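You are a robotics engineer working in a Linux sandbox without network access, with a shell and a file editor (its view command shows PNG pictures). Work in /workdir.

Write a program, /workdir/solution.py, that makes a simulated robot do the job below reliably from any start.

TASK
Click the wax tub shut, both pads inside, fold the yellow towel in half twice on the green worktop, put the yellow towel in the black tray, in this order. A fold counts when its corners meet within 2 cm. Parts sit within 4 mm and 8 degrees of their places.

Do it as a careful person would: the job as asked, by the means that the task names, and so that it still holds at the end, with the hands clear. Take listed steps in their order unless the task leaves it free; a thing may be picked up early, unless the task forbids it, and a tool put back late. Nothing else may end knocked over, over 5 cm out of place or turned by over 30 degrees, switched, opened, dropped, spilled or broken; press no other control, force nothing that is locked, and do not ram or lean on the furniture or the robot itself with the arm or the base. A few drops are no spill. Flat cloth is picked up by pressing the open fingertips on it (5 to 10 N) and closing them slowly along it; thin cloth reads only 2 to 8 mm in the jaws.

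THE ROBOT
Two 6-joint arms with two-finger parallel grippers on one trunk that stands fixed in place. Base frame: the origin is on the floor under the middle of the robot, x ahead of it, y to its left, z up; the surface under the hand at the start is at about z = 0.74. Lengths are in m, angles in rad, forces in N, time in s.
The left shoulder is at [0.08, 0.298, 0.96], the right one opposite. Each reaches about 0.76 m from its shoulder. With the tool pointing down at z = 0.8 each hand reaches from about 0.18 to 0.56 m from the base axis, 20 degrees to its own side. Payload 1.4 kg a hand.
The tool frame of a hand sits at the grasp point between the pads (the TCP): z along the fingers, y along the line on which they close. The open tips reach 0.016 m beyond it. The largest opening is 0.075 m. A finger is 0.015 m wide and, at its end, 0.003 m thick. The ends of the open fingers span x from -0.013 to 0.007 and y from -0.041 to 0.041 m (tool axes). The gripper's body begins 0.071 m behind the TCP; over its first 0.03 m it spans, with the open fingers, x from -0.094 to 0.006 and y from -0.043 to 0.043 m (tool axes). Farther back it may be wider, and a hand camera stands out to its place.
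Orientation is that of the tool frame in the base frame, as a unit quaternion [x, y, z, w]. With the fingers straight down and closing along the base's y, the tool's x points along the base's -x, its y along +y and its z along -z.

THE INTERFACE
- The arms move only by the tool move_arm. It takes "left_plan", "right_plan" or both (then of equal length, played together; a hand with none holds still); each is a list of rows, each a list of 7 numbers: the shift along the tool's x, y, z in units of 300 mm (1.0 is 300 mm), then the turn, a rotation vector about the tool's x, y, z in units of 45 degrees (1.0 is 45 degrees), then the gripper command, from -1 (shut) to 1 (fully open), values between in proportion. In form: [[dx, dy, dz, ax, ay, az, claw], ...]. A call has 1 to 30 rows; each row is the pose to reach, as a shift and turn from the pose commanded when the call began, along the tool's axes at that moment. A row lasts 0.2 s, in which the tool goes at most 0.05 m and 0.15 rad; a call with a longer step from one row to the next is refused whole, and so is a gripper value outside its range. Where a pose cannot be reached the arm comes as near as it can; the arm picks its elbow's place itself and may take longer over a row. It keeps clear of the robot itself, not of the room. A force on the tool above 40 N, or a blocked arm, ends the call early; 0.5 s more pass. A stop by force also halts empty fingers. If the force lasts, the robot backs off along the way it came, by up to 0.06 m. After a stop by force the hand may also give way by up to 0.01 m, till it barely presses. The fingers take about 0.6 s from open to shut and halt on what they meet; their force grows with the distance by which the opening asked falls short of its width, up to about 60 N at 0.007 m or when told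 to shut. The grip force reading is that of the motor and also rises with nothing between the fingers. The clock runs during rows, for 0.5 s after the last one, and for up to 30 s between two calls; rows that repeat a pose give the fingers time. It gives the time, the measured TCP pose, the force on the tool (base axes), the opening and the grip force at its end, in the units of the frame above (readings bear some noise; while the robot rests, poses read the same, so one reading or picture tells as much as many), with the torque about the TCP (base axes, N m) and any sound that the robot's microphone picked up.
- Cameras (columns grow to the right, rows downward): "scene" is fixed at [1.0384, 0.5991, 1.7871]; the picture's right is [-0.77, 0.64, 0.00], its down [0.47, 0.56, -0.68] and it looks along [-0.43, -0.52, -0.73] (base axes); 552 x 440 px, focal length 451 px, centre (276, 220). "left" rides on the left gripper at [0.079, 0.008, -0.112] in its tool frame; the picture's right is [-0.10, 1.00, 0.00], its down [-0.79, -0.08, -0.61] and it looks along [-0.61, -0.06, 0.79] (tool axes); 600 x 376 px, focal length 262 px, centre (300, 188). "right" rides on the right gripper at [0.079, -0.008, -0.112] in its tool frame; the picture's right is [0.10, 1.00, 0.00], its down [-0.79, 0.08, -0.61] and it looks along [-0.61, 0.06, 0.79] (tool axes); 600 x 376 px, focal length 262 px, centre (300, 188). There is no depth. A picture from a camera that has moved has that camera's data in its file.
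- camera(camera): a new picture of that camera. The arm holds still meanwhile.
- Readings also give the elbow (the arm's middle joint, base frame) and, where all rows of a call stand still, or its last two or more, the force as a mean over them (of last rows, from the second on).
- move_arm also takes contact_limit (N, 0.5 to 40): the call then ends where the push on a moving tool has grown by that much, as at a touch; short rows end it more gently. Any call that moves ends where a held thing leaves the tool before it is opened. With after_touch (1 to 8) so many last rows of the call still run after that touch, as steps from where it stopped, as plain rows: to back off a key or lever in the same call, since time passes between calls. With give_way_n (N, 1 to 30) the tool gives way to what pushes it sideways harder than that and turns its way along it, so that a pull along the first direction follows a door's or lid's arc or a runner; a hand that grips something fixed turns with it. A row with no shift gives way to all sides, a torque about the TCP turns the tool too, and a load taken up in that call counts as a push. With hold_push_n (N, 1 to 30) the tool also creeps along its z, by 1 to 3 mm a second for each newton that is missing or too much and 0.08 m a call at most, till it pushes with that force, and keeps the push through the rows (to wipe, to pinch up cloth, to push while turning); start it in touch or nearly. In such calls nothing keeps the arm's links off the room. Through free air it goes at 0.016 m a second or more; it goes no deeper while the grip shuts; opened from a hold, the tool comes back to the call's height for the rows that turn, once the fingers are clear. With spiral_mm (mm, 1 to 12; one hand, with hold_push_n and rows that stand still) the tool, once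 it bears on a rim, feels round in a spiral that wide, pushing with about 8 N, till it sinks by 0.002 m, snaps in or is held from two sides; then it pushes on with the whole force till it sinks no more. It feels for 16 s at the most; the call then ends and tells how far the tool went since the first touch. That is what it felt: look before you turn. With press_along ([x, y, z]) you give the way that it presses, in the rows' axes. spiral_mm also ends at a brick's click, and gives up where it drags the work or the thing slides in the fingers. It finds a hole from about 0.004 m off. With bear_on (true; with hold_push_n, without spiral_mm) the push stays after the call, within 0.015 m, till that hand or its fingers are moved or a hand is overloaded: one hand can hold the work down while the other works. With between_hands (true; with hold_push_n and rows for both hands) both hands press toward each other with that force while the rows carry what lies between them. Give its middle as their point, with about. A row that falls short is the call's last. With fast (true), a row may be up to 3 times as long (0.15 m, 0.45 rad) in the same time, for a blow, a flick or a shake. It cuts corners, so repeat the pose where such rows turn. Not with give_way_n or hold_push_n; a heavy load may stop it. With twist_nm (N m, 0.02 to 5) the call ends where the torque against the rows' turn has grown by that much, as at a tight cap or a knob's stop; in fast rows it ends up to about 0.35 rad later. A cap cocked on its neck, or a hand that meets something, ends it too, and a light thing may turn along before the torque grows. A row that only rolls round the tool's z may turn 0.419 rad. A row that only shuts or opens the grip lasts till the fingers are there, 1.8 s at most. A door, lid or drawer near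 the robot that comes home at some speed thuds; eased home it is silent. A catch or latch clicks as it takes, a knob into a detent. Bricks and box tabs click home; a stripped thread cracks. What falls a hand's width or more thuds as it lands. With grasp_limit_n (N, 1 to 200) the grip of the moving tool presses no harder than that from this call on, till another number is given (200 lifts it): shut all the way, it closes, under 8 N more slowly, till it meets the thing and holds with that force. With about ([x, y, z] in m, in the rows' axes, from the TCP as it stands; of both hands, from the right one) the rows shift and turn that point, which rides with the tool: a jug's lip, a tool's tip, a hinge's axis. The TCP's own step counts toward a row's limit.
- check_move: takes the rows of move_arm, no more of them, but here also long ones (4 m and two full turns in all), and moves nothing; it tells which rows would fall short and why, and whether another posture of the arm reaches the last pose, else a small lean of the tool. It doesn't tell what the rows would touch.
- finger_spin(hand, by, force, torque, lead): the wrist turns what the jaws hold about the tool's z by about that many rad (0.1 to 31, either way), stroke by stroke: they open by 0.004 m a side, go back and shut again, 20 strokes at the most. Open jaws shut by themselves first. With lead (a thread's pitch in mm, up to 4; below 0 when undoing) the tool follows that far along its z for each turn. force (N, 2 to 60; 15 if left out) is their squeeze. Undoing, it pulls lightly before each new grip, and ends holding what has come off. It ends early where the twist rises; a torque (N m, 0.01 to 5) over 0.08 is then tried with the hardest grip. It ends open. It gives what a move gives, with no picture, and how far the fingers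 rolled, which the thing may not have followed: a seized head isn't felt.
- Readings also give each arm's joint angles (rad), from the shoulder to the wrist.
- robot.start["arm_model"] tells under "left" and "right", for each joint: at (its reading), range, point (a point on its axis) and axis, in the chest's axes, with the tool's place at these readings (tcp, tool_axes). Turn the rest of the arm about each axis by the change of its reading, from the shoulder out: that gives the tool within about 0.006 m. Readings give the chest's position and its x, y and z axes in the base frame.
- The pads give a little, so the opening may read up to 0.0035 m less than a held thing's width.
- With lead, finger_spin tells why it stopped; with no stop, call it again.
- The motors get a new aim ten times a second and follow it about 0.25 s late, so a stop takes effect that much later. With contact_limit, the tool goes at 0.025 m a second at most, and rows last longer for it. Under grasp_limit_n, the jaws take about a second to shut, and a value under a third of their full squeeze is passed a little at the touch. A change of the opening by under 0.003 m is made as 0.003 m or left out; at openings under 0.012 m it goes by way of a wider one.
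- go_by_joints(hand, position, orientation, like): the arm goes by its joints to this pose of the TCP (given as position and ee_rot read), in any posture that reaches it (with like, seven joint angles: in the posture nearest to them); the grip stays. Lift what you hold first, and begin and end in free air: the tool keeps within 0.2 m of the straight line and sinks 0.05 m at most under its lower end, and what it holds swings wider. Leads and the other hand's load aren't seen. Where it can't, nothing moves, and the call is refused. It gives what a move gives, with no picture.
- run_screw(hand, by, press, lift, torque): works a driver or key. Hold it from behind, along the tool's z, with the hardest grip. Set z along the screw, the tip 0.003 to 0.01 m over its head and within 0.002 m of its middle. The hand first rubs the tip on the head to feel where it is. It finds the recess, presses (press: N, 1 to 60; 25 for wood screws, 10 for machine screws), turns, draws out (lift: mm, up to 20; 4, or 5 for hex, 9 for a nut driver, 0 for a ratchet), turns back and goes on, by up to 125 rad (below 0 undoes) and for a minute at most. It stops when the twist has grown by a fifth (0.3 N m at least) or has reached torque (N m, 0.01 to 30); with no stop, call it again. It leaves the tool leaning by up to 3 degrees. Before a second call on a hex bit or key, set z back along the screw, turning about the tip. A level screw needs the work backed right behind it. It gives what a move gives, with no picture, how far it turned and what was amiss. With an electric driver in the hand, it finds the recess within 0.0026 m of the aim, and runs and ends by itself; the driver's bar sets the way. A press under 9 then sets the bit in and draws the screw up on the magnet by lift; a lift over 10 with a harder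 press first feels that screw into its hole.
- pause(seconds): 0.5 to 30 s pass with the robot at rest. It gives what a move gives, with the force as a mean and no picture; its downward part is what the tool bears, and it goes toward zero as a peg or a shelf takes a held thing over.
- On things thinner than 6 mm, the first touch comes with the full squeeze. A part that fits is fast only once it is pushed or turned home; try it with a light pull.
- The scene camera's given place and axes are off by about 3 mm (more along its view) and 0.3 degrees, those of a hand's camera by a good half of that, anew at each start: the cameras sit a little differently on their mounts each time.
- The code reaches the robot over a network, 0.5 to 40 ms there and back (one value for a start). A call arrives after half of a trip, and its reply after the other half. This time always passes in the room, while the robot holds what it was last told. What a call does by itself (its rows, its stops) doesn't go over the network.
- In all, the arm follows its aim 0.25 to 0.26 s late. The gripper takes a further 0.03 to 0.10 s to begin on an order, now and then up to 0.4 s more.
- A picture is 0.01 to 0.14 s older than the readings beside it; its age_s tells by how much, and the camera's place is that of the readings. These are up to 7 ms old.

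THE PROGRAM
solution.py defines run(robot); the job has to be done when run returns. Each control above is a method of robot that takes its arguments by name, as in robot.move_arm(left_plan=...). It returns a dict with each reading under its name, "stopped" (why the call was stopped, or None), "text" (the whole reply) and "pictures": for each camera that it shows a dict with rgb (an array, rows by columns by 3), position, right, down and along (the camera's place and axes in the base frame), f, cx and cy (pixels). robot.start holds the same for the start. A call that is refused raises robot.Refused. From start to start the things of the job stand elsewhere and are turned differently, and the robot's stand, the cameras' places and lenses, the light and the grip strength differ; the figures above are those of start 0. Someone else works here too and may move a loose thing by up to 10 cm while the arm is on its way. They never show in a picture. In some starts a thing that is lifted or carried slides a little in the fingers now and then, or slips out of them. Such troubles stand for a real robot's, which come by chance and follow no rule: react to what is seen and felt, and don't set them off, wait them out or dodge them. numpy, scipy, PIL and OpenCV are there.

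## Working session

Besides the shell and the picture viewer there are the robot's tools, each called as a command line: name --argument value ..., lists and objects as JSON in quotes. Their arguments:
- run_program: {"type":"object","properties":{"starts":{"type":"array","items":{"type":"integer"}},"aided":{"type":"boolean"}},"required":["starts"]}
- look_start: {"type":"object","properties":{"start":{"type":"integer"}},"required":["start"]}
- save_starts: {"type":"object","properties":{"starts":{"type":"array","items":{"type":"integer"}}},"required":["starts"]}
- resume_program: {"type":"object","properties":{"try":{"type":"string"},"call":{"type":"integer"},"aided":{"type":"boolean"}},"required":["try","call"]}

Start 0 reads:
clock: 0.0
left_position: [0.29, 0.2704, 0.9683]
left_ee_rot: [0.003, 1.0, 0.003, 0.003]
left_contact_force: [-0.2, 1.1, 0.5]
left_ft_torque: [0.01, 0.01, -0.01]
left_grip_width: 0.0751
left_grip_force: 0.0
left_joint angles: [0.112, 0.009, 0.0, 1.861, 1.265, 1.576, 0.106]
left_elbow: [0.0821, 0.297, 1.2239]
right_position: [0.268, -0.0356, 0.9704]
right_ee_rot: [-0.005, 1.0, 0.006, -0.003]
right_contact_force: [1.1, -0.3, -0.4]
right_ft_torque: [0.04, 0.0, 0.04]
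right_grip_width: 0.0751
right_grip_force: 0.0
right_joint angles: [0.805, 0.358, 0.0, 1.442, 1.339, 1.557, 0.794]
right_elbow: [0.1379, -0.219, 1.2069]
chest position: [-0.0, 0.0001, 0.9598]
chest axes: [[1.0, -0.0002, 0.0], [0.0002, 1.0, 0.0], [0.0, 0.0, 1.0]]
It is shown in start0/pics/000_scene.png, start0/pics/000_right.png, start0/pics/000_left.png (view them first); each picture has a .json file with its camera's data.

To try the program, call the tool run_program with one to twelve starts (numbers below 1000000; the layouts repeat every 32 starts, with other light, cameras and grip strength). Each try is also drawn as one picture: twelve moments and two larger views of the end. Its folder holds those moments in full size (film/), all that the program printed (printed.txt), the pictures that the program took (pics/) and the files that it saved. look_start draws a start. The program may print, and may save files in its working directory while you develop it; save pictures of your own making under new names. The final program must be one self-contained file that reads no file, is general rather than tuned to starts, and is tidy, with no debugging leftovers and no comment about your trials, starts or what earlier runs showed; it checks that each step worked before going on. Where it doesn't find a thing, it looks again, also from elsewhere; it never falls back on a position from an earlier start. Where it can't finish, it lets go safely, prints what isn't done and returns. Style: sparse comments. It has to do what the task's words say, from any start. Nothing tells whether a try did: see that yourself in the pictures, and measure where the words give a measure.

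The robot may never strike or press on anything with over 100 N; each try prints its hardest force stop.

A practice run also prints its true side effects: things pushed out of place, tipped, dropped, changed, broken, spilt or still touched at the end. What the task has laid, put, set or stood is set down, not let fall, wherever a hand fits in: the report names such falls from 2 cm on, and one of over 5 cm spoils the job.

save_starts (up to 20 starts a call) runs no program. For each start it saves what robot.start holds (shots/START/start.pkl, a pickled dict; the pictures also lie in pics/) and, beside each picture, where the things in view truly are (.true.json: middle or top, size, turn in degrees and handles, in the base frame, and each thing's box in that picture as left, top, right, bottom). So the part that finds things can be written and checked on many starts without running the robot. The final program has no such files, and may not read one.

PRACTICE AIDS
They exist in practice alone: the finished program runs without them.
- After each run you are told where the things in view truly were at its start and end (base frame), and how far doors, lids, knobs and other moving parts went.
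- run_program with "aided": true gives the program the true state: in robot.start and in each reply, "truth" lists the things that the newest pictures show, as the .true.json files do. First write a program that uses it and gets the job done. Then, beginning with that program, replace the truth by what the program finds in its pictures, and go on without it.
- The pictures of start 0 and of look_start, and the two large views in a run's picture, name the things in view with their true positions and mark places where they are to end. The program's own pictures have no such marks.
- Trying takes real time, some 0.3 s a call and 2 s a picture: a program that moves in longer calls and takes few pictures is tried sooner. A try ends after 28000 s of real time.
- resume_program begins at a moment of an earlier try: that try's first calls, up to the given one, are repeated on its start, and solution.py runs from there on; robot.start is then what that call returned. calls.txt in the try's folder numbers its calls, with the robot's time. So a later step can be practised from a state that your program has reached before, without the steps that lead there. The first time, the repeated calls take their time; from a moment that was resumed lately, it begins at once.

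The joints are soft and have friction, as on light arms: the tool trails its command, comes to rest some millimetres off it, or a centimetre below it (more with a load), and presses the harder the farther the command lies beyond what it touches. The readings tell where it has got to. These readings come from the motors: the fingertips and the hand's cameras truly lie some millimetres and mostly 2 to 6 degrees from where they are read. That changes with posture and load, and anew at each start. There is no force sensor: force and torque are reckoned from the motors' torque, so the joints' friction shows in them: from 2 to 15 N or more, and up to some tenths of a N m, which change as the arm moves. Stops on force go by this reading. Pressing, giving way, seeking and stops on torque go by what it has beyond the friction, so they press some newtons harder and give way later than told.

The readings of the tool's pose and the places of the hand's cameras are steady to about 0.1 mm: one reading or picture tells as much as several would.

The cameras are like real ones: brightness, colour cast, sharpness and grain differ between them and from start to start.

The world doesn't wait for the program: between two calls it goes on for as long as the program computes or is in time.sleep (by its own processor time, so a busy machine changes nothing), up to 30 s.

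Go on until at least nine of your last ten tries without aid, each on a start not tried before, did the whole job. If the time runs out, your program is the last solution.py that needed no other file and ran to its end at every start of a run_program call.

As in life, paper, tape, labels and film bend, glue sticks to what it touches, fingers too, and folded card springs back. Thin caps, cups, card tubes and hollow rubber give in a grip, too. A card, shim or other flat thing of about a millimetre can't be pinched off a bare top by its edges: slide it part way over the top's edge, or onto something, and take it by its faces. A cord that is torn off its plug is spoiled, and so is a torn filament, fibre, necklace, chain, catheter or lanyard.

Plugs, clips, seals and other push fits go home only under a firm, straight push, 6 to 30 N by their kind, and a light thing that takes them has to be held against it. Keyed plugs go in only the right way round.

```bash
cd /workdir; ls -laR . | head -60; cat start0/pics/*.json; nproc; python3 -c "import sys, numpy, scipy, cv2; print(sys.version, numpy.__version__, scipy.__version__, cv2.__version__)"
```

```text
.:
total 16
drwxr-xr-x  4 agent agent 4096 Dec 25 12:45 .
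drwxr-xr-x 22 root  root  4096 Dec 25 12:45 ..
drwxr-xr-x  2 agent agent 4096 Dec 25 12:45 pics
drwxr-xr-x  3 agent agent 4096 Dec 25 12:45 start0

./pics:
total 8
drwxr-xr-x 2 agent agent 4096 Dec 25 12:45 .
drwxr-xr-x 4 agent agent 4096 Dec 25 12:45 ..

./start0:
total 12
drwxr-xr-x 3 agent agent 4096 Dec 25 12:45 .
drwxr-xr-x 4 agent agent 4096 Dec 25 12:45 ..
drwxr-xr-x 2 agent agent 4096 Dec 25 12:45 pics

./start0/pics:
total 912
drwxr-xr-x 2 agent agent   4096 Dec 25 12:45 .
drwxr-xr-x 3 agent agent   4096 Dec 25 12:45 ..
-rw-r--r-- 1 agent agent    198 Jan  1  1970 000_left.json
-rw-r--r-- 1 agent agent 285637 Jan  1  1970 000_left.png
-rw-r--r-- 1 agent agent    198 Jan  1  1970 000_right.json
-rw-r--r-- 1 agent agent 246762 Jan  1  1970 000_right.png
-rw-r--r-- 1 agent agent    198 Jan  1  1970 000_scene.json
-rw-r--r-- 1 agent agent 375498 Jan  1  1970 000_scene.png
{"position": [0.2096, 0.277, 1.0792], "right": [0.1048, 0.9945, 0.0061], "down": [0.7827, -0.0862, 0.6164], "along": [0.6135, -0.0599, -0.7874], "f": 262.0, "cx": 300.0, "cy": 188.0, "age_s": 0.088}{"position": [0.1884, -0.0454, 1.0839], "right": [-0.1058, 0.9943, 0.0139], "down": [0.7905, 0.0757, 0.6077], "along": [0.6031, 0.0753, -0.794], "f": 262.0, "cx": 300.0, "cy": 188.0, "age_s": 0.082}{"position": [1.0384, 0.5991, 1.7871], "right": [-0.7687, 0.6396, 0.0], "down": [0.4697, 0.5645, -0.6788], "along": [-0.4341, -0.5218, -0.7344], "f": 451.0, "cx": 276.0, "cy": 220.0, "age_s": 0.097}2
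3.13.15 (main, Aug  5 2026, 12:25:43) [GCC 15.3.0] 2.3.5 1.16.1 4.12.0
```

View /workdir/start0/pics/000_scene.png

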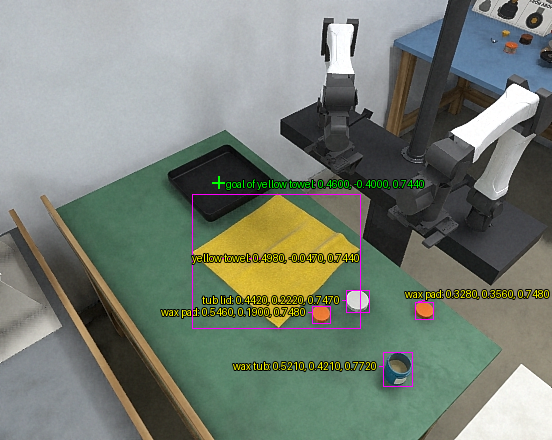

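View /workdir/start0/pics/000_right.png

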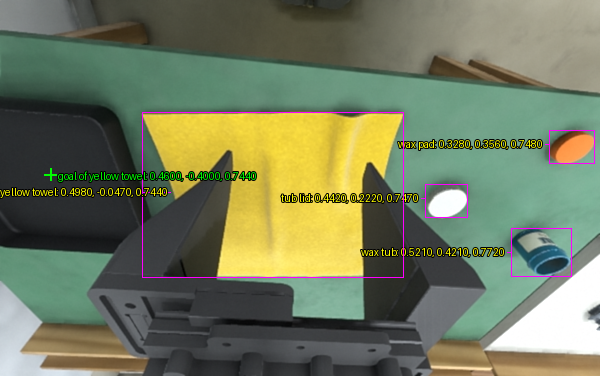

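View /workdir/start0/pics/000_left.png

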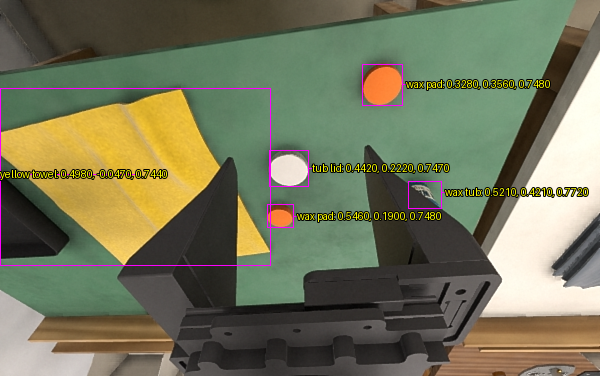

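save_starts --starts '[0,1,2,3,4,5,6,7,8,9,10,11,12,13,14,15]'

```text
shots/0: start.pkl, pics/000_scene.true.json, pics/000_right.true.json, pics/000_left.true.json
shots/1: start.pkl, pics/000_scene.true.json, pics/000_right.true.json, pics/000_left.true.json
shots/2: start.pkl, pics/000_scene.true.json, pics/000_right.true.json, pics/000_left.true.json
shots/3: start.pkl, pics/000_scene.true.json, pics/000_right.true.json, pics/000_left.true.json
shots/4: start.pkl, pics/000_scene.true.json, pics/000_right.true.json, pics/000_left.true.json
shots/5: start.pkl, pics/000_scene.true.json, pics/000_right.true.json, pics/000_left.true.json
shots/6: start.pkl, pics/000_scene.true.json, pics/000_right.true.json, pics/000_left.true.json
shots/7: start.pkl, pics/000_scene.true.json, pics/000_right.true.json, pics/000_left.true.json
shots/8: start.pkl, pics/000_scene.true.json, pics/000_right.true.json, pics/000_left.true.json
shots/9: start.pkl, pics/000_scene.true.json, pics/000_right.true.json, pics/000_left.true.json
shots/10: start.pkl, pics/000_scene.true.json, pics/000_right.true.json, pics/000_left.true.json
shots/11: start.pkl, pics/000_scene.true.json, pics/000_right.true.json, pics/000_left.true.json
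shots/12: start.pkl, pics/000_scene.true.json, pics/000_right.true.json, pics/000_left.true.json
shots/13: start.pkl, pics/000_scene.true.json, pics/000_right.true.json, pics/000_left.true.json
shots/14: start.pkl, pics/000_scene.true.json, pics/000_right.true.json, pics/000_left.true.json
shots/15: start.pkl, pics/000_scene.true.json, pics/000_right.true.json, pics/000_left.true.json
```

```bash
cd /workdir; ls -R shots/0; for f in shots/0/pics/*.true.json; do echo $f; cat $f; echo; done; python3 -c "
import pickle, numpy as np
s=pickle.load(open('shots/0/start.pkl','rb'))
for k,v in s.items():
    if k=='pictures':
        for c,p in v.items(): print(c,{kk:(vv.shape if hasattr(vv,'shape') and kk=='rgb' else vv) for kk,vv in p.items()})
    else: print(k, v)
"
```

```text
shots/0:
pics
start.pkl

shots/0/pics:
000_left.json
000_left.png
000_left.true.json
000_right.json
000_right.png
000_right.true.json
000_scene.json
000_scene.png
000_scene.true.json
shots/0/pics/000_left.true.json
{"time_s": 0.0, "things": [{"name": "wax tub", "centre": [0.521, 0.421, 0.772], "size": [0.059, 0.058, 0.064], "yaw": -122.0, "tilt": 0, "foot_top_z": [0.74, 0.804], "box": [408, 181, 441, 208]}, {"name": "wax pad", "centre": [0.546, 0.19, 0.748], "size": [0.046, 0.046, 0.016], "yaw": -23.0, "tilt": 0, "foot_top_z": [0.74, 0.756], "box": [267, 204, 293, 227]}, {"name": "wax pad", "centre": [0.328, 0.356, 0.748], "size": [0.046, 0.046, 0.016], "yaw": 1.0, "tilt": 0, "foot_top_z": [0.74, 0.756], "box": [362, 64, 402, 105]}, {"name": "tub lid", "centre": [0.442, 0.222, 0.747], "size": [0.06, 0.06, 0.015], "yaw": 128.0, "tilt": 0, "foot_top_z": [0.74, 0.755], "box": [269, 150, 308, 186]}, {"name": "yellow towel", "centre": [0.498, -0.047, 0.744], "corners": [[0.693, -0.206, 0.745], [0.656, 0.147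, 0.744], [0.304, 0.104, 0.744], [0.338, -0.238, 0.743]], "top_z": 0.757, "own_corners": [[0.304, 0.104, 0.744], [0.338, -0.238, 0.743], [0.693, -0.206, 0.745], [0.656, 0.147, 0.744]], "lies_open": 0.97, "box": [0, 88, 270, 265]}, {"name": "green worktop", "top": [0.602, -0.05, 0.74], "size": [1.18, 0.67], "yaw": -90.0}, {"name": "black tray", "top": [0.46, -0.4, 0.744], "size": [0.248, 0.248], "yaw": -90.0}]}
shots/0/pics/000_right.true.json
{"time_s": 0.0, "things": [{"name": "wax tub", "centre": [0.521, 0.421, 0.772], "size": [0.059, 0.058, 0.064], "yaw": -122.0, "tilt": 0, "foot_top_z": [0.74, 0.804], "box": [511, 228, 571, 276]}, {"name": "wax pad", "centre": [0.546, 0.19, 0.748], "size": [0.046, 0.046, 0.016], "yaw": -23.0, "tilt": 0, "foot_top_z": [0.74, 0.756]}, {"name": "wax pad", "centre": [0.328, 0.356, 0.748], "size": [0.046, 0.046, 0.016], "yaw": 1.0, "tilt": 0, "foot_top_z": [0.74, 0.756], "box": [549, 130, 594, 163]}, {"name": "tub lid", "centre": [0.442, 0.222, 0.747], "size": [0.06, 0.06, 0.015], "yaw": 128.0, "tilt": 0, "foot_top_z": [0.74, 0.755], "box": [425, 184, 467, 217]}, {"name": "yellow towel", "centre": [0.498, -0.047, 0.744], "corners": [[0.693, -0.206, 0.745], [0.656, 0.147, 0.744], [0.304, 0.104, 0.744], [0.338, -0.238, 0.743]], "top_z": 0.757, "own_corners": [[0.304, 0.104, 0.744], [0.338, -0.238, 0.743], [0.693, -0.206, 0.745], [0.656, 0.147, 0.744]], "lies_open": 0.97, "box": [142, 112, 403, 277]}, {"name": "green worktop", "top": [0.602, -0.05, 0.74], "size": [1.18, 0.67], "yaw": -90.0}, {"name": "black tray", "top": [0.46, -0.4, 0.744], "size": [0.248, 0.248], "yaw": -90.0}]}
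shots/0/pics/000_scene.true.json
{"time_s": 0.0, "things": [{"name": "wax tub", "centre": [0.521, 0.421, 0.772], "size": [0.059, 0.058, 0.064], "yaw": -122.0, "tilt": 0, "foot_top_z": [0.74, 0.804], "box": [383, 352, 412, 386]}, {"name": "wax pad", "centre": [0.546, 0.19, 0.748], "size": [0.046, 0.046, 0.016], "yaw": -23.0, "tilt": 0, "foot_top_z": [0.74, 0.756], "box": [312, 306, 330, 323]}, {"name": "wax pad", "centre": [0.328, 0.356, 0.748], "size": [0.046, 0.046, 0.016], "yaw": 1.0, "tilt": 0, "foot_top_z": [0.74, 0.756], "box": [415, 302, 433, 319]}, {"name": "tub lid", "centre": [0.442, 0.222, 0.747], "size": [0.06, 0.06, 0.015], "yaw": 128.0, "tilt": 0, "foot_top_z": [0.74, 0.755], "box": [346, 290, 369, 312]}, {"name": "yellow towel", "centre": [0.498, -0.047, 0.744], "corners": [[0.693, -0.206, 0.745], [0.656, 0.147, 0.744], [0.304, 0.104, 0.744], [0.338, -0.238, 0.743]], "top_z": 0.757, "own_corners": [[0.304, 0.104, 0.744], [0.338, -0.238, 0.743], [0.693, -0.206, 0.745], [0.656, 0.147, 0.744]], "lies_open": 0.97, "box": [192, 194, 360, 328]}, {"name": "green worktop", "top": [0.602, -0.05, 0.74], "size": [1.18, 0.67], "yaw": -90.0}, {"name": "black tray", "top": [0.46, -0.4, 0.744], "size": [0.248, 0.248], "yaw": -90.0}]}
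stopped None
text clock: 0.0
left_position: [0.29, 0.2704, 0.9683]
left_ee_rot: [0.003, 1.0, 0.003, 0.003]
left_contact_force: [-0.2, 1.1, 0.5]
left_ft_torque: [0.01, 0.01, -0.01]
left_grip_width: 0.0751
left_grip_force: 0.0
left_joint angles: [0.112, 0.009, 0.0, 1.861, 1.265, 1.576, 0.106]
left_elbow: [0.0821, 0.297, 1.2239]
right_position: [0.268, -0.0356, 0.9704]
right_ee_rot: [-0.005, 1.0, 0.006, -0.003]
right_contact_force: [1.1, -0.3, -0.4]
right_ft_torque: [0.04, 0.0, 0.04]
right_grip_width: 0.0751
right_grip_force: 0.0
right_joint angles: [0.805, 0.358, 0.0, 1.442, 1.339, 1.557, 0.794]
right_elbow: [0.1379, -0.219, 1.2069]
chest position: [-0.0, 0.0001, 0.9598]
chest axes: [[1.0, -0.0002, 0.0], [0.0002, 1.0, 0.0], [0.0, 0.0, 1.0]]
clock 0.0
left_position [0.29, 0.2704, 0.9683]
left_ee_rot [0.003, 1.0, 0.003, 0.003]
left_contact_force [-0.2, 1.1, 0.5]
left_ft_torque [0.01, 0.01, -0.01]
left_grip_width 0.0751
left_grip_force 0.0
left_joint angles [0.112, 0.009, 0.0, 1.861, 1.265, 1.576, 0.106]
left_elbow [0.0821, 0.297, 1.2239]
right_position [0.268, -0.0356, 0.9704]
right_ee_rot [-0.005, 1.0, 0.006, -0.003]
right_contact_force [1.1, -0.3, -0.4]
right_ft_torque [0.04, 0.0, 0.04]
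right_grip_width 0.0751
right_grip_force 0.0
right_joint angles [0.805, 0.358, 0.0, 1.442, 1.339, 1.557, 0.794]
right_elbow [0.1379, -0.219, 1.2069]
chest position [-0.0, 0.0001, 0.9598]
chest axes [[1.0, -0.0002, 0.0], [0.0002, 1.0, 0.0], [0.0, 0.0, 1.0]]
scene {'position': array([1.0384, 0.5991, 1.7871]), 'right': array([-0.7687,  0.6396,  0.    ]), 'down': array([ 0.4697,  0.5645, -0.6788]), 'along': array([-0.4341, -0.5218, -0.7344]), 'f': 451.0, 'cx': 276.0, 'cy': 220.0, 'age_s': 0.097, 'rgb': (440, 552, 3)}
right {'position': array([ 0.1884, -0.0454,  1.0839]), 'right': array([-0.1058,  0.9943,  0.0139]), 'down': array([0.7905, 0.0757, 0.6077]), 'along': array([ 0.6031,  0.0753, -0.794 ]), 'f': 262.0, 'cx': 300.0, 'cy': 188.0, 'age_s': 0.082, 'rgb': (376, 600, 3)}
left {'position': array([0.2096, 0.277 , 1.0792]), 'right': array([0.1048, 0.9945, 0.0061]), 'down': array([ 0.7827, -0.0862,  0.6164]), 'along': array([ 0.6135, -0.0599, -0.7874]), 'f': 262.0, 'cx': 300.0, 'cy': 188.0, 'age_s': 0.088, 'rgb': (376, 600, 3)}
arm_model {'left': {'at': [0.11188, 0.00855, 0.0, 1.86139, 1.26554, 1.57621, 0.10699], 'range': [[-2.58309, 3.01942], [-1.53589, 2.05949], [0.0, 0.0], [0.03491, 3.05433], [-1.53589, 1.53589], [0.03491, 3.10669], [-2.05949, 2.05949]], 'point': [[0.06, 0.3, -0.0409], [0.0799, 0.2977, 0.0], [0.0799, 0.2977, 0.0], [0.0821, 0.2975, 0.264], [0.3323, 0.2694, 0.2491], [0.3721, 0.2649, 0.1754], [0.333, 0.2695, 0.1398]], 'axis': [[0.0, 0.0, -1.0], [0.1117, 0.9937, 0.0], [0.0, 0.0, 0.0], [0.1117, 0.9937, 0.0], [0.1117, 0.9937, 0.0], [0.9937, -0.1117, 0.0062], [-0.0067, -0.0047, 1.0]], 'slides': [False, False, False, False, False, False, False], 'tcp': [0.2899, 0.2703, 0.0085], 'tool_axes': [[-1.0, 0.0049, -0.0067], [0.0049, 1.0, 0.0047], [0.0067, 0.0047, -1.0]]},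 'right': {'at': [0.80442, 0.35744, 0.0, 1.44094, 1.33884, 1.55736, 0.7936], 'range': [[-2.58309, 3.01942], [-1.53589, 2.05949], [0.0, 0.0], [0.03491, 3.05433], [-1.53589, 1.53589], [0.03491, 3.10669], [-2.05949, 2.05949]], 'point': [[0.06, -0.3, -0.0409], [0.0739, -0.2856, 0.0], [0.0739, -0.2856, 0.0], [0.1379, -0.219, 0.2473], [0.3128, -0.0373, 0.2505], [0.3405, -0.0086, 0.1767], [0.3129, -0.0367, 0.1412]], 'axis': [[0.0, 0.0, 1.0], [-0.7204, 0.6935, 0.0], [0.0, 0.0, 0.0], [-0.7204, 0.6935, 0.0], [-0.7204, 0.6935, 0.0], [-0.6935, -0.7204, -0.0045], [-0.0065, 0.0125, -0.9999]], 'slides': [False, False, False, False, False, False, False], 'tcp': [0.268, -0.0355, 0.0105], 'tool_axes': [[-0.9999, -0.0108, 0.0064], [-0.0107, 0.9999, 0.0126], [-0.0065, 0.0125, -0.9999]]}}
```

save_starts --starts '[16,17,18,19,20,21,22,23,24,25,26,27,28,29,30,31]'

```text
shots/16: start.pkl, pics/000_scene.true.json, pics/000_right.true.json, pics/000_left.true.json
shots/17: start.pkl, pics/000_scene.true.json, pics/000_right.true.json, pics/000_left.true.json
shots/18: start.pkl, pics/000_scene.true.json, pics/000_right.true.json, pics/000_left.true.json
shots/19: start.pkl, pics/000_scene.true.json, pics/000_right.true.json, pics/000_left.true.json
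shots/20: start.pkl, pics/000_scene.true.json, pics/000_right.true.json, pics/000_left.true.json
shots/21: start.pkl, pics/000_scene.true.json, pics/000_right.true.json, pics/000_left.true.json
shots/22: start.pkl, pics/000_scene.true.json, pics/000_right.true.json, pics/000_left.true.json
shots/23: start.pkl, pics/000_scene.true.json, pics/000_right.true.json, pics/000_left.true.json
shots/24: start.pkl, pics/000_scene.true.json, pics/000_right.true.json, pics/000_left.true.json
shots/25: start.pkl, pics/000_scene.true.json, pics/000_right.true.json, pics/000_left.true.json
shots/26: start.pkl, pics/000_scene.true.json, pics/000_right.true.json, pics/000_left.true.json
shots/27: start.pkl, pics/000_scene.true.json, pics/000_right.true.json, pics/000_left.true.json
shots/28: start.pkl, pics/000_scene.true.json, pics/000_right.true.json, pics/000_left.true.json
shots/29: start.pkl, pics/000_scene.true.json, pics/000_right.true.json, pics/000_left.true.json
shots/30: start.pkl, pics/000_scene.true.json, pics/000_right.true.json, pics/000_left.true.json
shots/31: start.pkl, pics/000_scene.true.json, pics/000_right.true.json, pics/000_left.true.json
```

```bash
cd /workdir; mkdir -p dev; python3 -c "
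import json,pickle,numpy as np
from PIL import Image
for s in range(32):
    T={}
    d=json.load(open(f'shots/{s}/pics/000_scene.true.json'))
    st=pickle.load(open(f'shots/{s}/start.pkl','rb'))
    print('---',s, 'L',st['left_position'],'R',st['right_position'],'cam',st['pictures']['scene']['position'], st['pictures']['scene']['f'],st['pictures']['left']['f'], st['chest position'])
    for t in d['things']:
        if 'towel' in t['name']: print('  ',t['name'],t['own_corners'],t['top_z'],t['lies_open'])
        elif 'top' in t: print('  ',t['name'],t['top'],t['size'],t['yaw'], end='')
        else: print('  ',t['name'],t['centre'],t['size'], end='')
    print()
for k in range(2):
    im=Image.new('RGB',(552*4,440*4))
    for i in range(16):
        im.paste(Image.open(f'shots/{k*16+i}/pics/000_scene.png'),((i%4)*552,(i//4)*440))
    im.save(f'dev/sheet{k}.png')
"
```

```text
--- 0 L [0.29, 0.2704, 0.9683] R [0.268, -0.0356, 0.9704] cam [1.0384 0.5991 1.7871] 451.0 262.0 [-0.0, 0.0001, 0.9598]
   wax tub [0.521, 0.421, 0.772] [0.059, 0.058, 0.064]   wax pad [0.546, 0.19, 0.748] [0.046, 0.046, 0.016]   wax pad [0.328, 0.356, 0.748] [0.046, 0.046, 0.016]   tub lid [0.442, 0.222, 0.747] [0.06, 0.06, 0.015]   yellow towel [[0.304, 0.104, 0.744], [0.338, -0.238, 0.743], [0.693, -0.206, 0.745], [0.656, 0.147, 0.744]] 0.757 0.97
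   green worktop [0.602, -0.05, 0.74] [1.18, 0.67] -90.0   black tray [0.46, -0.4, 0.744] [0.248, 0.248] -90.0
--- 1 L [0.3203, 0.3063, 1.0304] R [0.2702, 0.0115, 0.9713] cam [1.4258 0.2704 1.7169] 544.5 262.0 [0.0001, -0.0, 0.96]
   wax tub [0.474, 0.49, 0.772] [0.059, 0.058, 0.064]   wax pad [0.36, 0.364, 0.748] [0.046, 0.046, 0.016]   wax pad [0.516, 0.244, 0.748] [0.046, 0.046, 0.016]   tub lid [0.497, 0.383, 0.747] [0.06, 0.06, 0.015]   yellow towel [[0.344, 0.162, 0.744], [0.402, -0.176, 0.743], [0.754, -0.119, 0.745], [0.692, 0.231, 0.744]] 0.757 0.98
   green worktop [0.652, 0.0, 0.74] [1.18, 0.67] -90.0   black tray [0.51, -0.35, 0.744] [0.248, 0.248] -90.0
--- 2 L [0.3537, 0.3116, 0.9698] R [0.267, -0.0536, 0.9696] cam [ 1.2175 -0.3467  1.851 ] 590.6 262.0 [-0.0001, 0.0001, 0.9599]
   wax tub [0.426, 0.425, 0.772] [0.059, 0.058, 0.064]   wax pad [0.539, 0.415, 0.748] [0.046, 0.046, 0.016]   wax pad [0.638, 0.208, 0.748] [0.046, 0.046, 0.016]   tub lid [0.418, 0.275, 0.747] [0.06, 0.06, 0.015]   yellow towel [[0.322, 0.102, 0.744], [0.357, -0.24, 0.743], [0.712, -0.206, 0.745], [0.673, 0.147, 0.744]] 0.757 0.98
   green worktop [0.602, -0.05, 0.74] [1.18, 0.67] -90.0   black tray [0.46, -0.4, 0.744] [0.248, 0.248] -90.0
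--- 3 L [0.3081, 0.1278, 0.9708] R [0.3178, -0.1024, 0.9699] cam [1.3398 0.3841 1.6187] 544.0 262.0 [-0.0002, 0.0002, 0.96]
   wax tub [0.405, 0.176, 0.772] [0.059, 0.058, 0.064]   wax pad [0.29, 0.117, 0.748] [0.046, 0.046, 0.016]   wax pad [0.628, 0.195, 0.748] [0.046, 0.046, 0.016]   tub lid [0.517, 0.326, 0.747] [0.06, 0.06, 0.015]   yellow towel [[0.281, -0.003, 0.744], [0.348, -0.34, 0.743], [0.699, -0.273, 0.745], [0.627, 0.075, 0.744]] 0.757 0.98
   green worktop [0.602, -0.15, 0.74] [1.18, 0.67] -90.0   black tray [0.46, -0.5, 0.744] [0.248, 0.248] -90.0
--- 4 L [0.2592, 0.4659, 0.9672] R [0.2593, -0.0759, 1.0172] cam [1.3846 0.6434 1.9657] 604.4 262.0 [0.0, 0.0, 0.96]
   wax tub [0.419, 0.174, 0.772] [0.059, 0.058, 0.064]   wax pad [0.602, 0.212, 0.748] [0.046, 0.046, 0.016]   wax pad [0.515, 0.113, 0.748] [0.046, 0.046, 0.016]   tub lid [0.298, 0.3, 0.747] [0.06, 0.06, 0.015]   yellow towel [[0.281, 0.003, 0.744], [0.318, -0.339, 0.743], [0.673, -0.303, 0.745], [0.632, 0.05, 0.744]] 0.757 0.98
   green worktop [0.602, -0.15, 0.74] [1.18, 0.67] -90.0   black tray [0.46, -0.5, 0.744] [0.248, 0.248] -90.0   red tray [0.36, 0.76, 0.753] [0.18, 0.09, 0.026]
--- 5 L [0.3225, 0.3276, 0.9696] R [0.2706, -0.0325, 0.9704] cam [ 0.913  -0.5013  1.8923] 362.8 262.0 [-0.0, 0.0002, 0.9599]
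   wax tub [0.343, 0.304, 0.772] [0.059, 0.058, 0.064]   wax pad [0.528, 0.32, 0.748] [0.046, 0.046, 0.016]   wax pad [0.434, 0.446, 0.748] [0.046, 0.046, 0.016]   tub lid [0.209, 0.316, 0.747] [0.06, 0.06, 0.015]   yellow towel [[0.25, 0.155, 0.744], [0.299, -0.185, 0.743], [0.652, -0.137, 0.745], [0.599, 0.214, 0.744]] 0.757 0.98
   green worktop [0.502, 0.0, 0.74] [1.18, 0.67] -90.0   black tray [0.36, -0.35, 0.744] [0.248, 0.248] -90.0   black tray [0.36, -0.35, 0.76] [0.26, 0.26, 0.04]
--- 6 L [0.2249, 0.502, 1.019] R [0.2685, -0.0573, 0.97] cam [0.7947 0.6113 1.8973] 470.5 262.0 [0.0002, 0.0001, 0.96]
   wax tub [0.393, 0.368, 0.772] [0.059, 0.058, 0.064]   wax pad [0.691, 0.274, 0.748] [0.046, 0.046, 0.016]   wax pad [0.41, 0.271, 0.748] [0.046, 0.046, 0.016]   tub lid [0.443, 0.183, 0.747] [0.06, 0.06, 0.015]   yellow towel [[0.381, 0.1, 0.744], [0.426, -0.24, 0.743], [0.781, -0.196, 0.745], [0.731, 0.156, 0.744]] 0.757 0.98
   green worktop [0.652, -0.05, 0.74] [1.18, 0.67] -90.0   black tray [0.51, -0.4, 0.744] [0.248, 0.248] -90.0
--- 7 L [0.2645, 0.4573, 1.0165] R [0.3065, -0.1272, 0.9703] cam [1.3182 0.5024 1.5436] 506.6 262.0 [0.0, -0.0001, 0.9601]
   wax tub [0.348, 0.074, 0.772] [0.059, 0.058, 0.064]   wax pad [0.602, 0.16, 0.748] [0.046, 0.046, 0.016]   wax pad [0.492, 0.323, 0.748] [0.046, 0.046, 0.016]   tub lid [0.326, 0.177, 0.747] [0.06, 0.06, 0.015]   yellow towel [[0.272, 0.014, 0.744], [0.32, -0.326, 0.743], [0.674, -0.278, 0.745], [0.621, 0.073, 0.744]] 0.757 0.98
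   green worktop [0.602, -0.15, 0.74] [1.18, 0.67] -90.0   black tray [0.46, -0.5, 0.744] [0.248, 0.248] -90.0   red tray [0.36, 0.76, 0.753] [0.18, 0.09, 0.026]
--- 8 L [0.25, 0.4759, 0.9666] R [0.2509, -0.1087, 1.0192] cam [1.5124 0.0095 1.6283] 527.4 262.0 [-0.0001, -0.0002, 0.9601]
   wax tub [0.557, 0.339, 0.772] [0.059, 0.058, 0.064]   wax pad [0.404, 0.113, 0.748] [0.046, 0.046, 0.016]   wax pad [0.491, 0.164, 0.748] [0.046, 0.046, 0.016]   tub lid [0.35, 0.249, 0.747] [0.06, 0.06, 0.015]   yellow towel [[0.32, 0.005, 0.744], [0.352, -0.336, 0.743], [0.708, -0.306, 0.745], [0.672, 0.048, 0.744]] 0.757 0.97
   green worktop [0.602, -0.15, 0.74] [1.18, 0.67] -90.0   black tray [0.46, -0.5, 0.744] [0.248, 0.248] -90.0   red tray [0.36, 0.76, 0.753] [0.18, 0.09, 0.026]
--- 9 L [0.2891, 0.3123, 1.0114] R [0.2687, 0.03, 0.9706] cam [1.3649 0.2007 1.6296] 549.3 262.0 [0.0, -0.0, 0.9601]
   wax tub [0.337, 0.311, 0.772] [0.059, 0.058, 0.064]   wax pad [0.194, 0.422, 0.748] [0.046, 0.046, 0.016]   wax pad [0.479, 0.297, 0.748] [0.046, 0.046, 0.016]   tub lid [0.306, 0.437, 0.747] [0.06, 0.06, 0.015]   yellow towel [[0.3, 0.155, 0.744], [0.351, -0.185, 0.743], [0.704, -0.135, 0.745], [0.649, 0.216, 0.744]] 0.757 0.97
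   green worktop [0.502, 0.0, 0.74] [1.18, 0.67] -90.0   black tray [0.36, -0.35, 0.744] [0.248, 0.248] -90.0
--- 10 L [0.3007, 0.142, 0.9698] R [0.3089, -0.1234, 0.9705] cam [1.6764 0.7699 2.1304] 604.4 262.0 [0.0001, -0.0002, 0.96]
   wax tub [0.26, 0.135, 0.772] [0.059, 0.058, 0.064]   wax pad [0.366, 0.168, 0.748] [0.046, 0.046, 0.016]   wax pad [0.507, 0.201, 0.748] [0.046, 0.046, 0.016]   tub lid [0.209, 0.361, 0.747] [0.06, 0.06, 0.015]   yellow towel [[0.315, 0.097, 0.744], [0.327, -0.246, 0.743], [0.684, -0.236, 0.745], [0.669, 0.119, 0.744]] 0.757 0.98
   green worktop [0.502, -0.1, 0.74] [1.18, 0.67] -90.0   black tray [0.36, -0.45, 0.744] [0.248, 0.248] -90.0   black tray [0.36, -0.45, 0.76] [0.26, 0.26, 0.04]
--- 11 L [0.3058, 0.2506, 1.0248] R [0.2676, -0.0424, 0.9703] cam [1.1074 0.2977 1.8752] 548.7 262.0 [-0.0001, -0.0, 0.9599]
   wax tub [0.314, 0.168, 0.772] [0.059, 0.058, 0.064]   wax pad [0.527, 0.285, 0.748] [0.046, 0.046, 0.016]   wax pad [0.435, 0.248, 0.748] [0.046, 0.046, 0.016]   tub lid [0.469, 0.447, 0.747] [0.06, 0.06, 0.015]   yellow towel [[0.306, 0.124, 0.744], [0.345, -0.217, 0.743], [0.7, -0.179, 0.745], [0.656, 0.174, 0.744]] 0.757 0.98
   green worktop [0.552, -0.05, 0.74] [1.18, 0.67] -90.0   black tray [0.41, -0.4, 0.744] [0.248, 0.248] -90.0   black tray [0.41, -0.4, 0.76] [0.26, 0.26, 0.04]
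--- 12 L [0.317, 0.3783, 0.9694] R [0.2716, 0.0039, 0.9706] cam [1.2545 0.2014 1.8144] 558.3 262.0 [0.0001, -0.0001, 0.9601]
   wax tub [0.291, 0.423, 0.772] [0.059, 0.058, 0.064]   wax pad [0.339, 0.567, 0.748] [0.046, 0.046, 0.016]   wax pad [0.33, 0.327, 0.748] [0.046, 0.046, 0.016]   tub lid [0.546, 0.355, 0.747] [0.06, 0.06, 0.015]   yellow towel [[0.289, 0.209, 0.744], [0.315, -0.134, 0.743], [0.671, -0.109, 0.745], [0.641, 0.245, 0.744]] 0.757 0.98
   green worktop [0.552, 0.05, 0.74] [1.18, 0.67] -90.0   black tray [0.41, -0.3, 0.744] [0.248, 0.248] -90.0   black tray [0.41, -0.3, 0.76] [0.26, 0.26, 0.04]
--- 13 L [0.3099, 0.3717, 0.9689] R [0.2706, 0.0113, 0.9716] cam [ 1.7802 -0.3576  1.7196] 604.4 262.0 [-0.0, 0.0002, 0.96]
   wax tub [0.321, 0.298, 0.772] [0.059, 0.058, 0.064]   wax pad [0.533, 0.477, 0.748] [0.046, 0.046, 0.016]   wax pad [0.515, 0.34, 0.748] [0.046, 0.046, 0.016]   tub lid [0.343, 0.492, 0.747] [0.06, 0.06, 0.015]   yellow towel [[0.38, 0.248, 0.744], [0.368, -0.095, 0.743], [0.725, -0.111, 0.745], [0.734, 0.245, 0.744]] 0.757 0.98
   green worktop [0.602, 0.05, 0.74] [1.18, 0.67] -90.0   black tray [0.46, -0.3, 0.744] [0.248, 0.248] -90.0   black tray [0.46, -0.3, 0.76] [0.26, 0.26, 0.04]
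--- 14 L [0.3307, 0.2182, 0.9693] R [0.2649, -0.0693, 0.969] cam [ 1.6729 -0.645   1.7465] 604.4 262.0 [0.0, -0.0001, 0.9599]
   wax tub [0.494, 0.206, 0.772] [0.059, 0.058, 0.064]   wax pad [0.29, 0.193, 0.748] [0.046, 0.046, 0.016]   wax pad [0.461, 0.355, 0.748] [0.046, 0.046, 0.016]   tub lid [0.321, 0.313, 0.747] [0.06, 0.06, 0.015]   yellow towel [[0.256, 0.057, 0.744], [0.31, -0.281, 0.743], [0.663, -0.228, 0.745], [0.604, 0.123, 0.744]] 0.757 0.98
   green worktop [0.552, -0.1, 0.74] [1.18, 0.67] -90.0   black tray [0.41, -0.45, 0.744] [0.248, 0.248] -90.0
--- 15 L [0.2986, 0.1453, 0.969] R [0.3075, -0.126, 0.9695] cam [ 1.3486 -0.3275  1.6548] 590.9 262.0 [-0.0001, -0.0001, 0.96]
   wax tub [0.274, 0.189, 0.772] [0.059, 0.058, 0.064]   wax pad [0.563, 0.268, 0.748] [0.046, 0.046, 0.016]   wax pad [0.241, 0.109, 0.748] [0.046, 0.046, 0.016]   tub lid [0.316, 0.079, 0.747] [0.06, 0.06, 0.015]   yellow towel [[0.287, -0.008, 0.744], [0.347, -0.346, 0.743], [0.699, -0.286, 0.745], [0.634, 0.064, 0.744]] 0.757 0.98
   green worktop [0.502, -0.15, 0.74] [1.18, 0.67] -90.0   black tray [0.36, -0.5, 0.744] [0.248, 0.248] -90.0   black tray [0.36, -0.5, 0.76] [0.26, 0.26, 0.04]
--- 16 L [0.2976, 0.3069, 0.9679] R [0.2696, -0.0229, 0.9705] cam [1.5134 0.0425 1.509 ] 562.7 262.0 [-0.0001, -0.0001, 0.96]
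   wax tub [0.318, 0.327, 0.772] [0.059, 0.058, 0.064]   wax pad [0.619, 0.377, 0.748] [0.046, 0.046, 0.016]   wax pad [0.52, 0.328, 0.748] [0.046, 0.046, 0.016]   tub lid [0.348, 0.503, 0.747] [0.06, 0.06, 0.015]   yellow towel [[0.258, 0.206, 0.744], [0.278, -0.137, 0.743], [0.635, -0.119, 0.745], [0.611, 0.236, 0.744]] 0.757 0.97
   green worktop [0.552, 0.0, 0.74] [1.18, 0.67] -90.0   black tray [0.41, -0.35, 0.744] [0.248, 0.248] -90.0   black tray [0.41, -0.35, 0.76] [0.26, 0.26, 0.04]
--- 17 L [0.3189, 0.2355, 0.969] R [0.2686, -0.0285, 0.9706] cam [1.6219 0.2065 1.9867] 604.4 262.0 [0.0001, 0.0001, 0.9598]
   wax tub [0.53, 0.262, 0.772] [0.059, 0.058, 0.064]   wax pad [0.428, 0.327, 0.748] [0.046, 0.046, 0.016]   wax pad [0.315, 0.404, 0.748] [0.046, 0.046, 0.016]   tub lid [0.322, 0.304, 0.747] [0.06, 0.06, 0.015]   yellow towel [[0.351, 0.201, 0.744], [0.371, -0.142, 0.743], [0.728, -0.124, 0.745], [0.704, 0.231, 0.744]] 0.757 0.98
   green worktop [0.602, 0.0, 0.74] [1.18, 0.67] -90.0   black tray [0.46, -0.35, 0.744] [0.248, 0.248] -90.0   black tray [0.46, -0.35, 0.76] [0.26, 0.26, 0.04]
--- 18 L [0.329, 0.2185, 1.0024] R [0.2637, -0.0705, 0.9696] cam [ 1.4689 -0.479   1.4854] 580.0 262.0 [-0.0001, 0.0002, 0.9601]
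   wax tub [0.49, 0.23, 0.772] [0.059, 0.058, 0.064]   wax pad [0.279, 0.173, 0.748] [0.046, 0.046, 0.016]   wax pad [0.478, 0.42, 0.748] [0.046, 0.046, 0.016]   tub lid [0.282, 0.287, 0.747] [0.06, 0.06, 0.015]   yellow towel [[0.271, 0.052, 0.744], [0.305, -0.29, 0.743], [0.661, -0.257, 0.745], [0.622, 0.097, 0.744]] 0.757 0.98
   green worktop [0.552, -0.1, 0.74] [1.18, 0.67] -90.0   black tray [0.41, -0.45, 0.744] [0.248, 0.248] -90.0
--- 19 L [0.3483, 0.1898, 0.9696] R [0.2618, -0.0712, 0.9706] cam [1.0079 0.48   1.865 ] 423.0 262.0 [0.0001, 0.0001, 0.96]
   wax tub [0.488, 0.405, 0.772] [0.059, 0.058, 0.064]   wax pad [0.659, 0.24, 0.748] [0.046, 0.046, 0.016]   wax pad [0.575, 0.167, 0.748] [0.046, 0.046, 0.016]   tub lid [0.394, 0.114, 0.747] [0.06, 0.06, 0.015]   yellow towel [[0.394, 0.059, 0.744], [0.442, -0.28, 0.743], [0.796, -0.234, 0.745], [0.744, 0.118, 0.744]] 0.757 0.98
   green worktop [0.652, -0.1, 0.74] [1.18, 0.67] -90.0   black tray [0.51, -0.45, 0.744] [0.248, 0.248] -90.0
--- 20 L [0.2962, 0.2634, 0.9689] R [0.2678, -0.0404, 0.97] cam [0.9338 0.9558 1.9966] 604.4 262.0 [0.0001, -0.0001, 0.96]
   wax tub [0.353, 0.288, 0.772] [0.059, 0.058, 0.064]   wax pad [0.306, 0.179, 0.748] [0.046, 0.046, 0.016]   wax pad [0.528, 0.341, 0.748] [0.046, 0.046, 0.016]   tub lid [0.339, 0.379, 0.747] [0.06, 0.06, 0.015]   yellow towel [[0.264, 0.123, 0.744], [0.298, -0.219, 0.743], [0.653, -0.187, 0.745], [0.616, 0.166, 0.744]] 0.757 0.97
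   green worktop [0.552, -0.05, 0.74] [1.18, 0.67] -90.0   black tray [0.41, -0.4, 0.744] [0.248, 0.248] -90.0   black tray [0.41, -0.4, 0.76] [0.26, 0.26, 0.04]
--- 21 L [0.3187, 0.2355, 1.0247] R [0.2685, -0.032, 0.9707] cam [ 1.1043 -0.449   1.8574] 553.5 262.0 [0.0, -0.0001, 0.96]
   wax tub [0.29, 0.226, 0.772] [0.059, 0.058, 0.064]   wax pad [0.328, 0.371, 0.748] [0.046, 0.046, 0.016]   wax pad [0.631, 0.326, 0.748] [0.046, 0.046, 0.016]   tub lid [0.398, 0.267, 0.747] [0.06, 0.06, 0.015]   yellow towel [[0.256, 0.098, 0.744], [0.305, -0.241, 0.743], [0.659, -0.193, 0.745], [0.605, 0.159, 0.744]] 0.757 0.98
   green worktop [0.552, -0.05, 0.74] [1.18, 0.67] -90.0   black tray [0.41, -0.4, 0.744] [0.248, 0.248] -90.0
--- 22 L [0.2676, 0.3936, 1.0324] R [0.2703, 0.0043, 0.9711] cam [ 1.2718 -0.334   1.6945] 555.3 262.0 [0.0002, -0.0001, 0.9599]
   wax tub [0.308, 0.513, 0.772] [0.059, 0.058, 0.064]   wax pad [0.348, 0.246, 0.748] [0.046, 0.046, 0.016]   wax pad [0.491, 0.424, 0.748] [0.046, 0.046, 0.016]   tub lid [0.335, 0.374, 0.747] [0.06, 0.06, 0.015]   yellow towel [[0.233, 0.148, 0.744], [0.276, -0.192, 0.743], [0.631, -0.151, 0.745], [0.584, 0.202, 0.744]] 0.757 0.98
   green worktop [0.502, 0.0, 0.74] [1.18, 0.67] -90.0   black tray [0.36, -0.35, 0.744] [0.248, 0.248] -90.0   black tray [0.36, -0.35, 0.76] [0.26, 0.26, 0.04]
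--- 23 L [0.3197, 0.3399, 0.9692] R [0.2698, 0.0038, 0.9713] cam [ 1.3785 -0.3818  1.6045] 595.8 262.0 [0.0, 0.0001, 0.9599]
   wax tub [0.305, 0.269, 0.772] [0.059, 0.058, 0.064]   wax pad [0.513, 0.287, 0.748] [0.046, 0.046, 0.016]   wax pad [0.473, 0.436, 0.748] [0.046, 0.046, 0.016]   tub lid [0.309, 0.426, 0.747] [0.06, 0.06, 0.015]   yellow towel [[0.313, 0.134, 0.744], [0.381, -0.202, 0.743], [0.731, -0.135, 0.745], [0.659, 0.213, 0.744]] 0.757 0.98
   green worktop [0.552, 0.0, 0.74] [1.18, 0.67] -90.0   black tray [0.41, -0.35, 0.744] [0.248, 0.248] -90.0   black tray [0.41, -0.35, 0.76] [0.26, 0.26, 0.04]
--- 24 L [0.3548, 0.3104, 0.9701] R [0.2682, -0.0363, 0.9992] cam [ 1.4257 -0.178   1.6294] 596.2 262.0 [-0.0001, -0.0002, 0.9601]
   wax tub [0.499, 0.211, 0.772] [0.059, 0.058, 0.064]   wax pad [0.4, 0.306, 0.748] [0.046, 0.046, 0.016]   wax pad [0.279, 0.285, 0.748] [0.046, 0.046, 0.016]   tub lid [0.35, 0.464, 0.747] [0.06, 0.06, 0.015]   yellow towel [[0.25, 0.113, 0.744], [0.293, -0.227, 0.743], [0.647, -0.186, 0.745], [0.601, 0.167, 0.744]] 0.757 0.98
   green worktop [0.552, -0.05, 0.74] [1.18, 0.67] -90.0   black tray [0.41, -0.4, 0.744] [0.248, 0.248] -90.0
--- 25 L [0.3108, 0.3158, 0.9686] R [0.2694, -0.015, 0.9706] cam [0.892  0.6046 1.834 ] 437.2 262.0 [-0.0, 0.0, 0.96]
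   wax tub [0.28, 0.436, 0.772] [0.059, 0.058, 0.064]   wax pad [0.26, 0.353, 0.748] [0.046, 0.046, 0.016]   wax pad [0.464, 0.279, 0.748] [0.046, 0.046, 0.016]   tub lid [0.328, 0.258, 0.747] [0.06, 0.06, 0.015]   yellow towel [[0.319, 0.12, 0.744], [0.36, -0.22, 0.743], [0.715, -0.181, 0.745], [0.67, 0.172, 0.744]] 0.757 0.97
   green worktop [0.552, -0.05, 0.74] [1.18, 0.67] -90.0   black tray [0.41, -0.4, 0.744] [0.248, 0.248] -90.0
--- 26 L [0.1571, 0.5371, 0.9666] R [0.2706, 0.0178, 0.9705] cam [ 1.019  -0.5065  1.8312] 502.6 262.0 [-0.0, 0.0001, 0.9601]
   wax tub [0.566, 0.531, 0.772] [0.059, 0.058, 0.064]   wax pad [0.428, 0.481, 0.748] [0.046, 0.046, 0.016]   wax pad [0.462, 0.326, 0.748] [0.046, 0.046, 0.016]   tub lid [0.33, 0.576, 0.747] [0.06, 0.06, 0.015]   yellow towel [[0.254, 0.202, 0.744], [0.298, -0.138, 0.743], [0.652, -0.095, 0.745], [0.604, 0.258, 0.744]] 0.757 0.98
   green worktop [0.552, 0.05, 0.74] [1.18, 0.67] -90.0   black tray [0.41, -0.3, 0.744] [0.248, 0.248] -90.0   black tray [0.41, -0.3, 0.76] [0.26, 0.26, 0.04]
--- 27 L [0.2602, 0.4657, 0.9667] R [0.3009, -0.1436, 0.9701] cam [ 1.5426 -0.3009  1.4976] 563.6 262.0 [-0.0001, 0.0, 0.9601]
   wax tub [0.435, 0.223, 0.772] [0.059, 0.058, 0.064]   wax pad [0.321, 0.062, 0.748] [0.046, 0.046, 0.016]   wax pad [0.578, 0.117, 0.748] [0.046, 0.046, 0.016]   tub lid [0.398, 0.321, 0.747] [0.06, 0.06, 0.015]   yellow towel [[0.297, -0.015, 0.744], [0.376, -0.349, 0.743], [0.724, -0.269, 0.745], [0.639, 0.076, 0.744]] 0.757 0.98
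   green worktop [0.552, -0.15, 0.74] [1.18, 0.67] -90.0   black tray [0.41, -0.5, 0.744] [0.248, 0.248] -90.0   red tray [0.31, 0.76, 0.753] [0.18, 0.09, 0.026]   black tray [0.41, -0.5, 0.76] [0.26, 0.26, 0.04]
--- 28 L [0.3219, 0.2315, 1.0206] R [0.2667, -0.0645, 0.9955] cam [ 1.7547 -0.551   1.6767] 604.4 262.0 [-0.0001, -0.0001, 0.9599]
   wax tub [0.417, 0.42, 0.772] [0.059, 0.058, 0.064]   wax pad [0.484, 0.191, 0.748] [0.046, 0.046, 0.016]   wax pad [0.418, 0.279, 0.748] [0.046, 0.046, 0.016]   tub lid [0.345, 0.186, 0.747] [0.06, 0.06, 0.015]   yellow towel [[0.223, 0.053, 0.744], [0.301, -0.281, 0.743], [0.649, -0.204, 0.745], [0.566, 0.142, 0.744]] 0.757 0.98
   green worktop [0.552, -0.1, 0.74] [1.18, 0.67] -90.0   black tray [0.41, -0.45, 0.744] [0.248, 0.248] -90.0
--- 29 L [0.2451, 0.3131, 1.0009] R [0.2696, 0.0195, 0.9714] cam [ 1.1141 -0.2655  1.8465] 584.3 262.0 [-0.0002, 0.0001, 0.9599]
   wax tub [0.272, 0.275, 0.772] [0.059, 0.058, 0.064]   wax pad [0.361, 0.343, 0.748] [0.046, 0.046, 0.016]   wax pad [0.405, 0.44, 0.748] [0.046, 0.046, 0.016]   tub lid [0.303, 0.457, 0.747] [0.06, 0.06, 0.015]   yellow towel [[0.27, 0.229, 0.744], [0.311, -0.111, 0.743], [0.666, -0.072, 0.745], [0.621, 0.281, 0.744]] 0.757 0.98
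   green worktop [0.502, 0.05, 0.74] [1.18, 0.67] -90.0   black tray [0.36, -0.3, 0.744] [0.248, 0.248] -90.0   black tray [0.36, -0.3, 0.76] [0.26, 0.26, 0.04]
--- 30 L [0.3034, 0.3297, 0.9689] R [0.2695, 0.0208, 0.9711] cam [ 1.7712 -0.1461  1.7488] 604.4 262.0 [0.0, -0.0001, 0.96]
   wax tub [0.39, 0.443, 0.772] [0.059, 0.058, 0.064]   wax pad [0.443, 0.243, 0.748] [0.046, 0.046, 0.016]   wax pad [0.509, 0.465, 0.748] [0.046, 0.046, 0.016]   tub lid [0.354, 0.268, 0.747] [0.06, 0.06, 0.015]   yellow towel [[0.264, 0.147, 0.744], [0.31, -0.193, 0.743], [0.664, -0.148, 0.745], [0.614, 0.204, 0.744]] 0.757 0.98
   green worktop [0.552, 0.0, 0.74] [1.18, 0.67] -90.0   black tray [0.41, -0.35, 0.744] [0.248, 0.248] -90.0
--- 31 L [0.2274, 0.5011, 0.9659] R [0.267, -0.0426, 0.9706] cam [0.4874 0.6591 1.8963] 410.5 262.0 [-0.0, 0.0, 0.9602]
   wax tub [0.368, 0.225, 0.772] [0.059, 0.058, 0.064]   wax pad [0.62, 0.329, 0.748] [0.046, 0.046, 0.016]   wax pad [0.517, 0.229, 0.748] [0.046, 0.046, 0.016]   tub lid [0.566, 0.424, 0.747] [0.06, 0.06, 0.015]   yellow towel [[0.361, 0.144, 0.744], [0.402, -0.197, 0.743], [0.757, -0.157, 0.745], [0.711, 0.196, 0.744]] 0.757 0.98
   green worktop [0.652, -0.05, 0.74] [1.18, 0.67] -90.0   black tray [0.51, -0.4, 0.744] [0.248, 0.248] -90.0
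```

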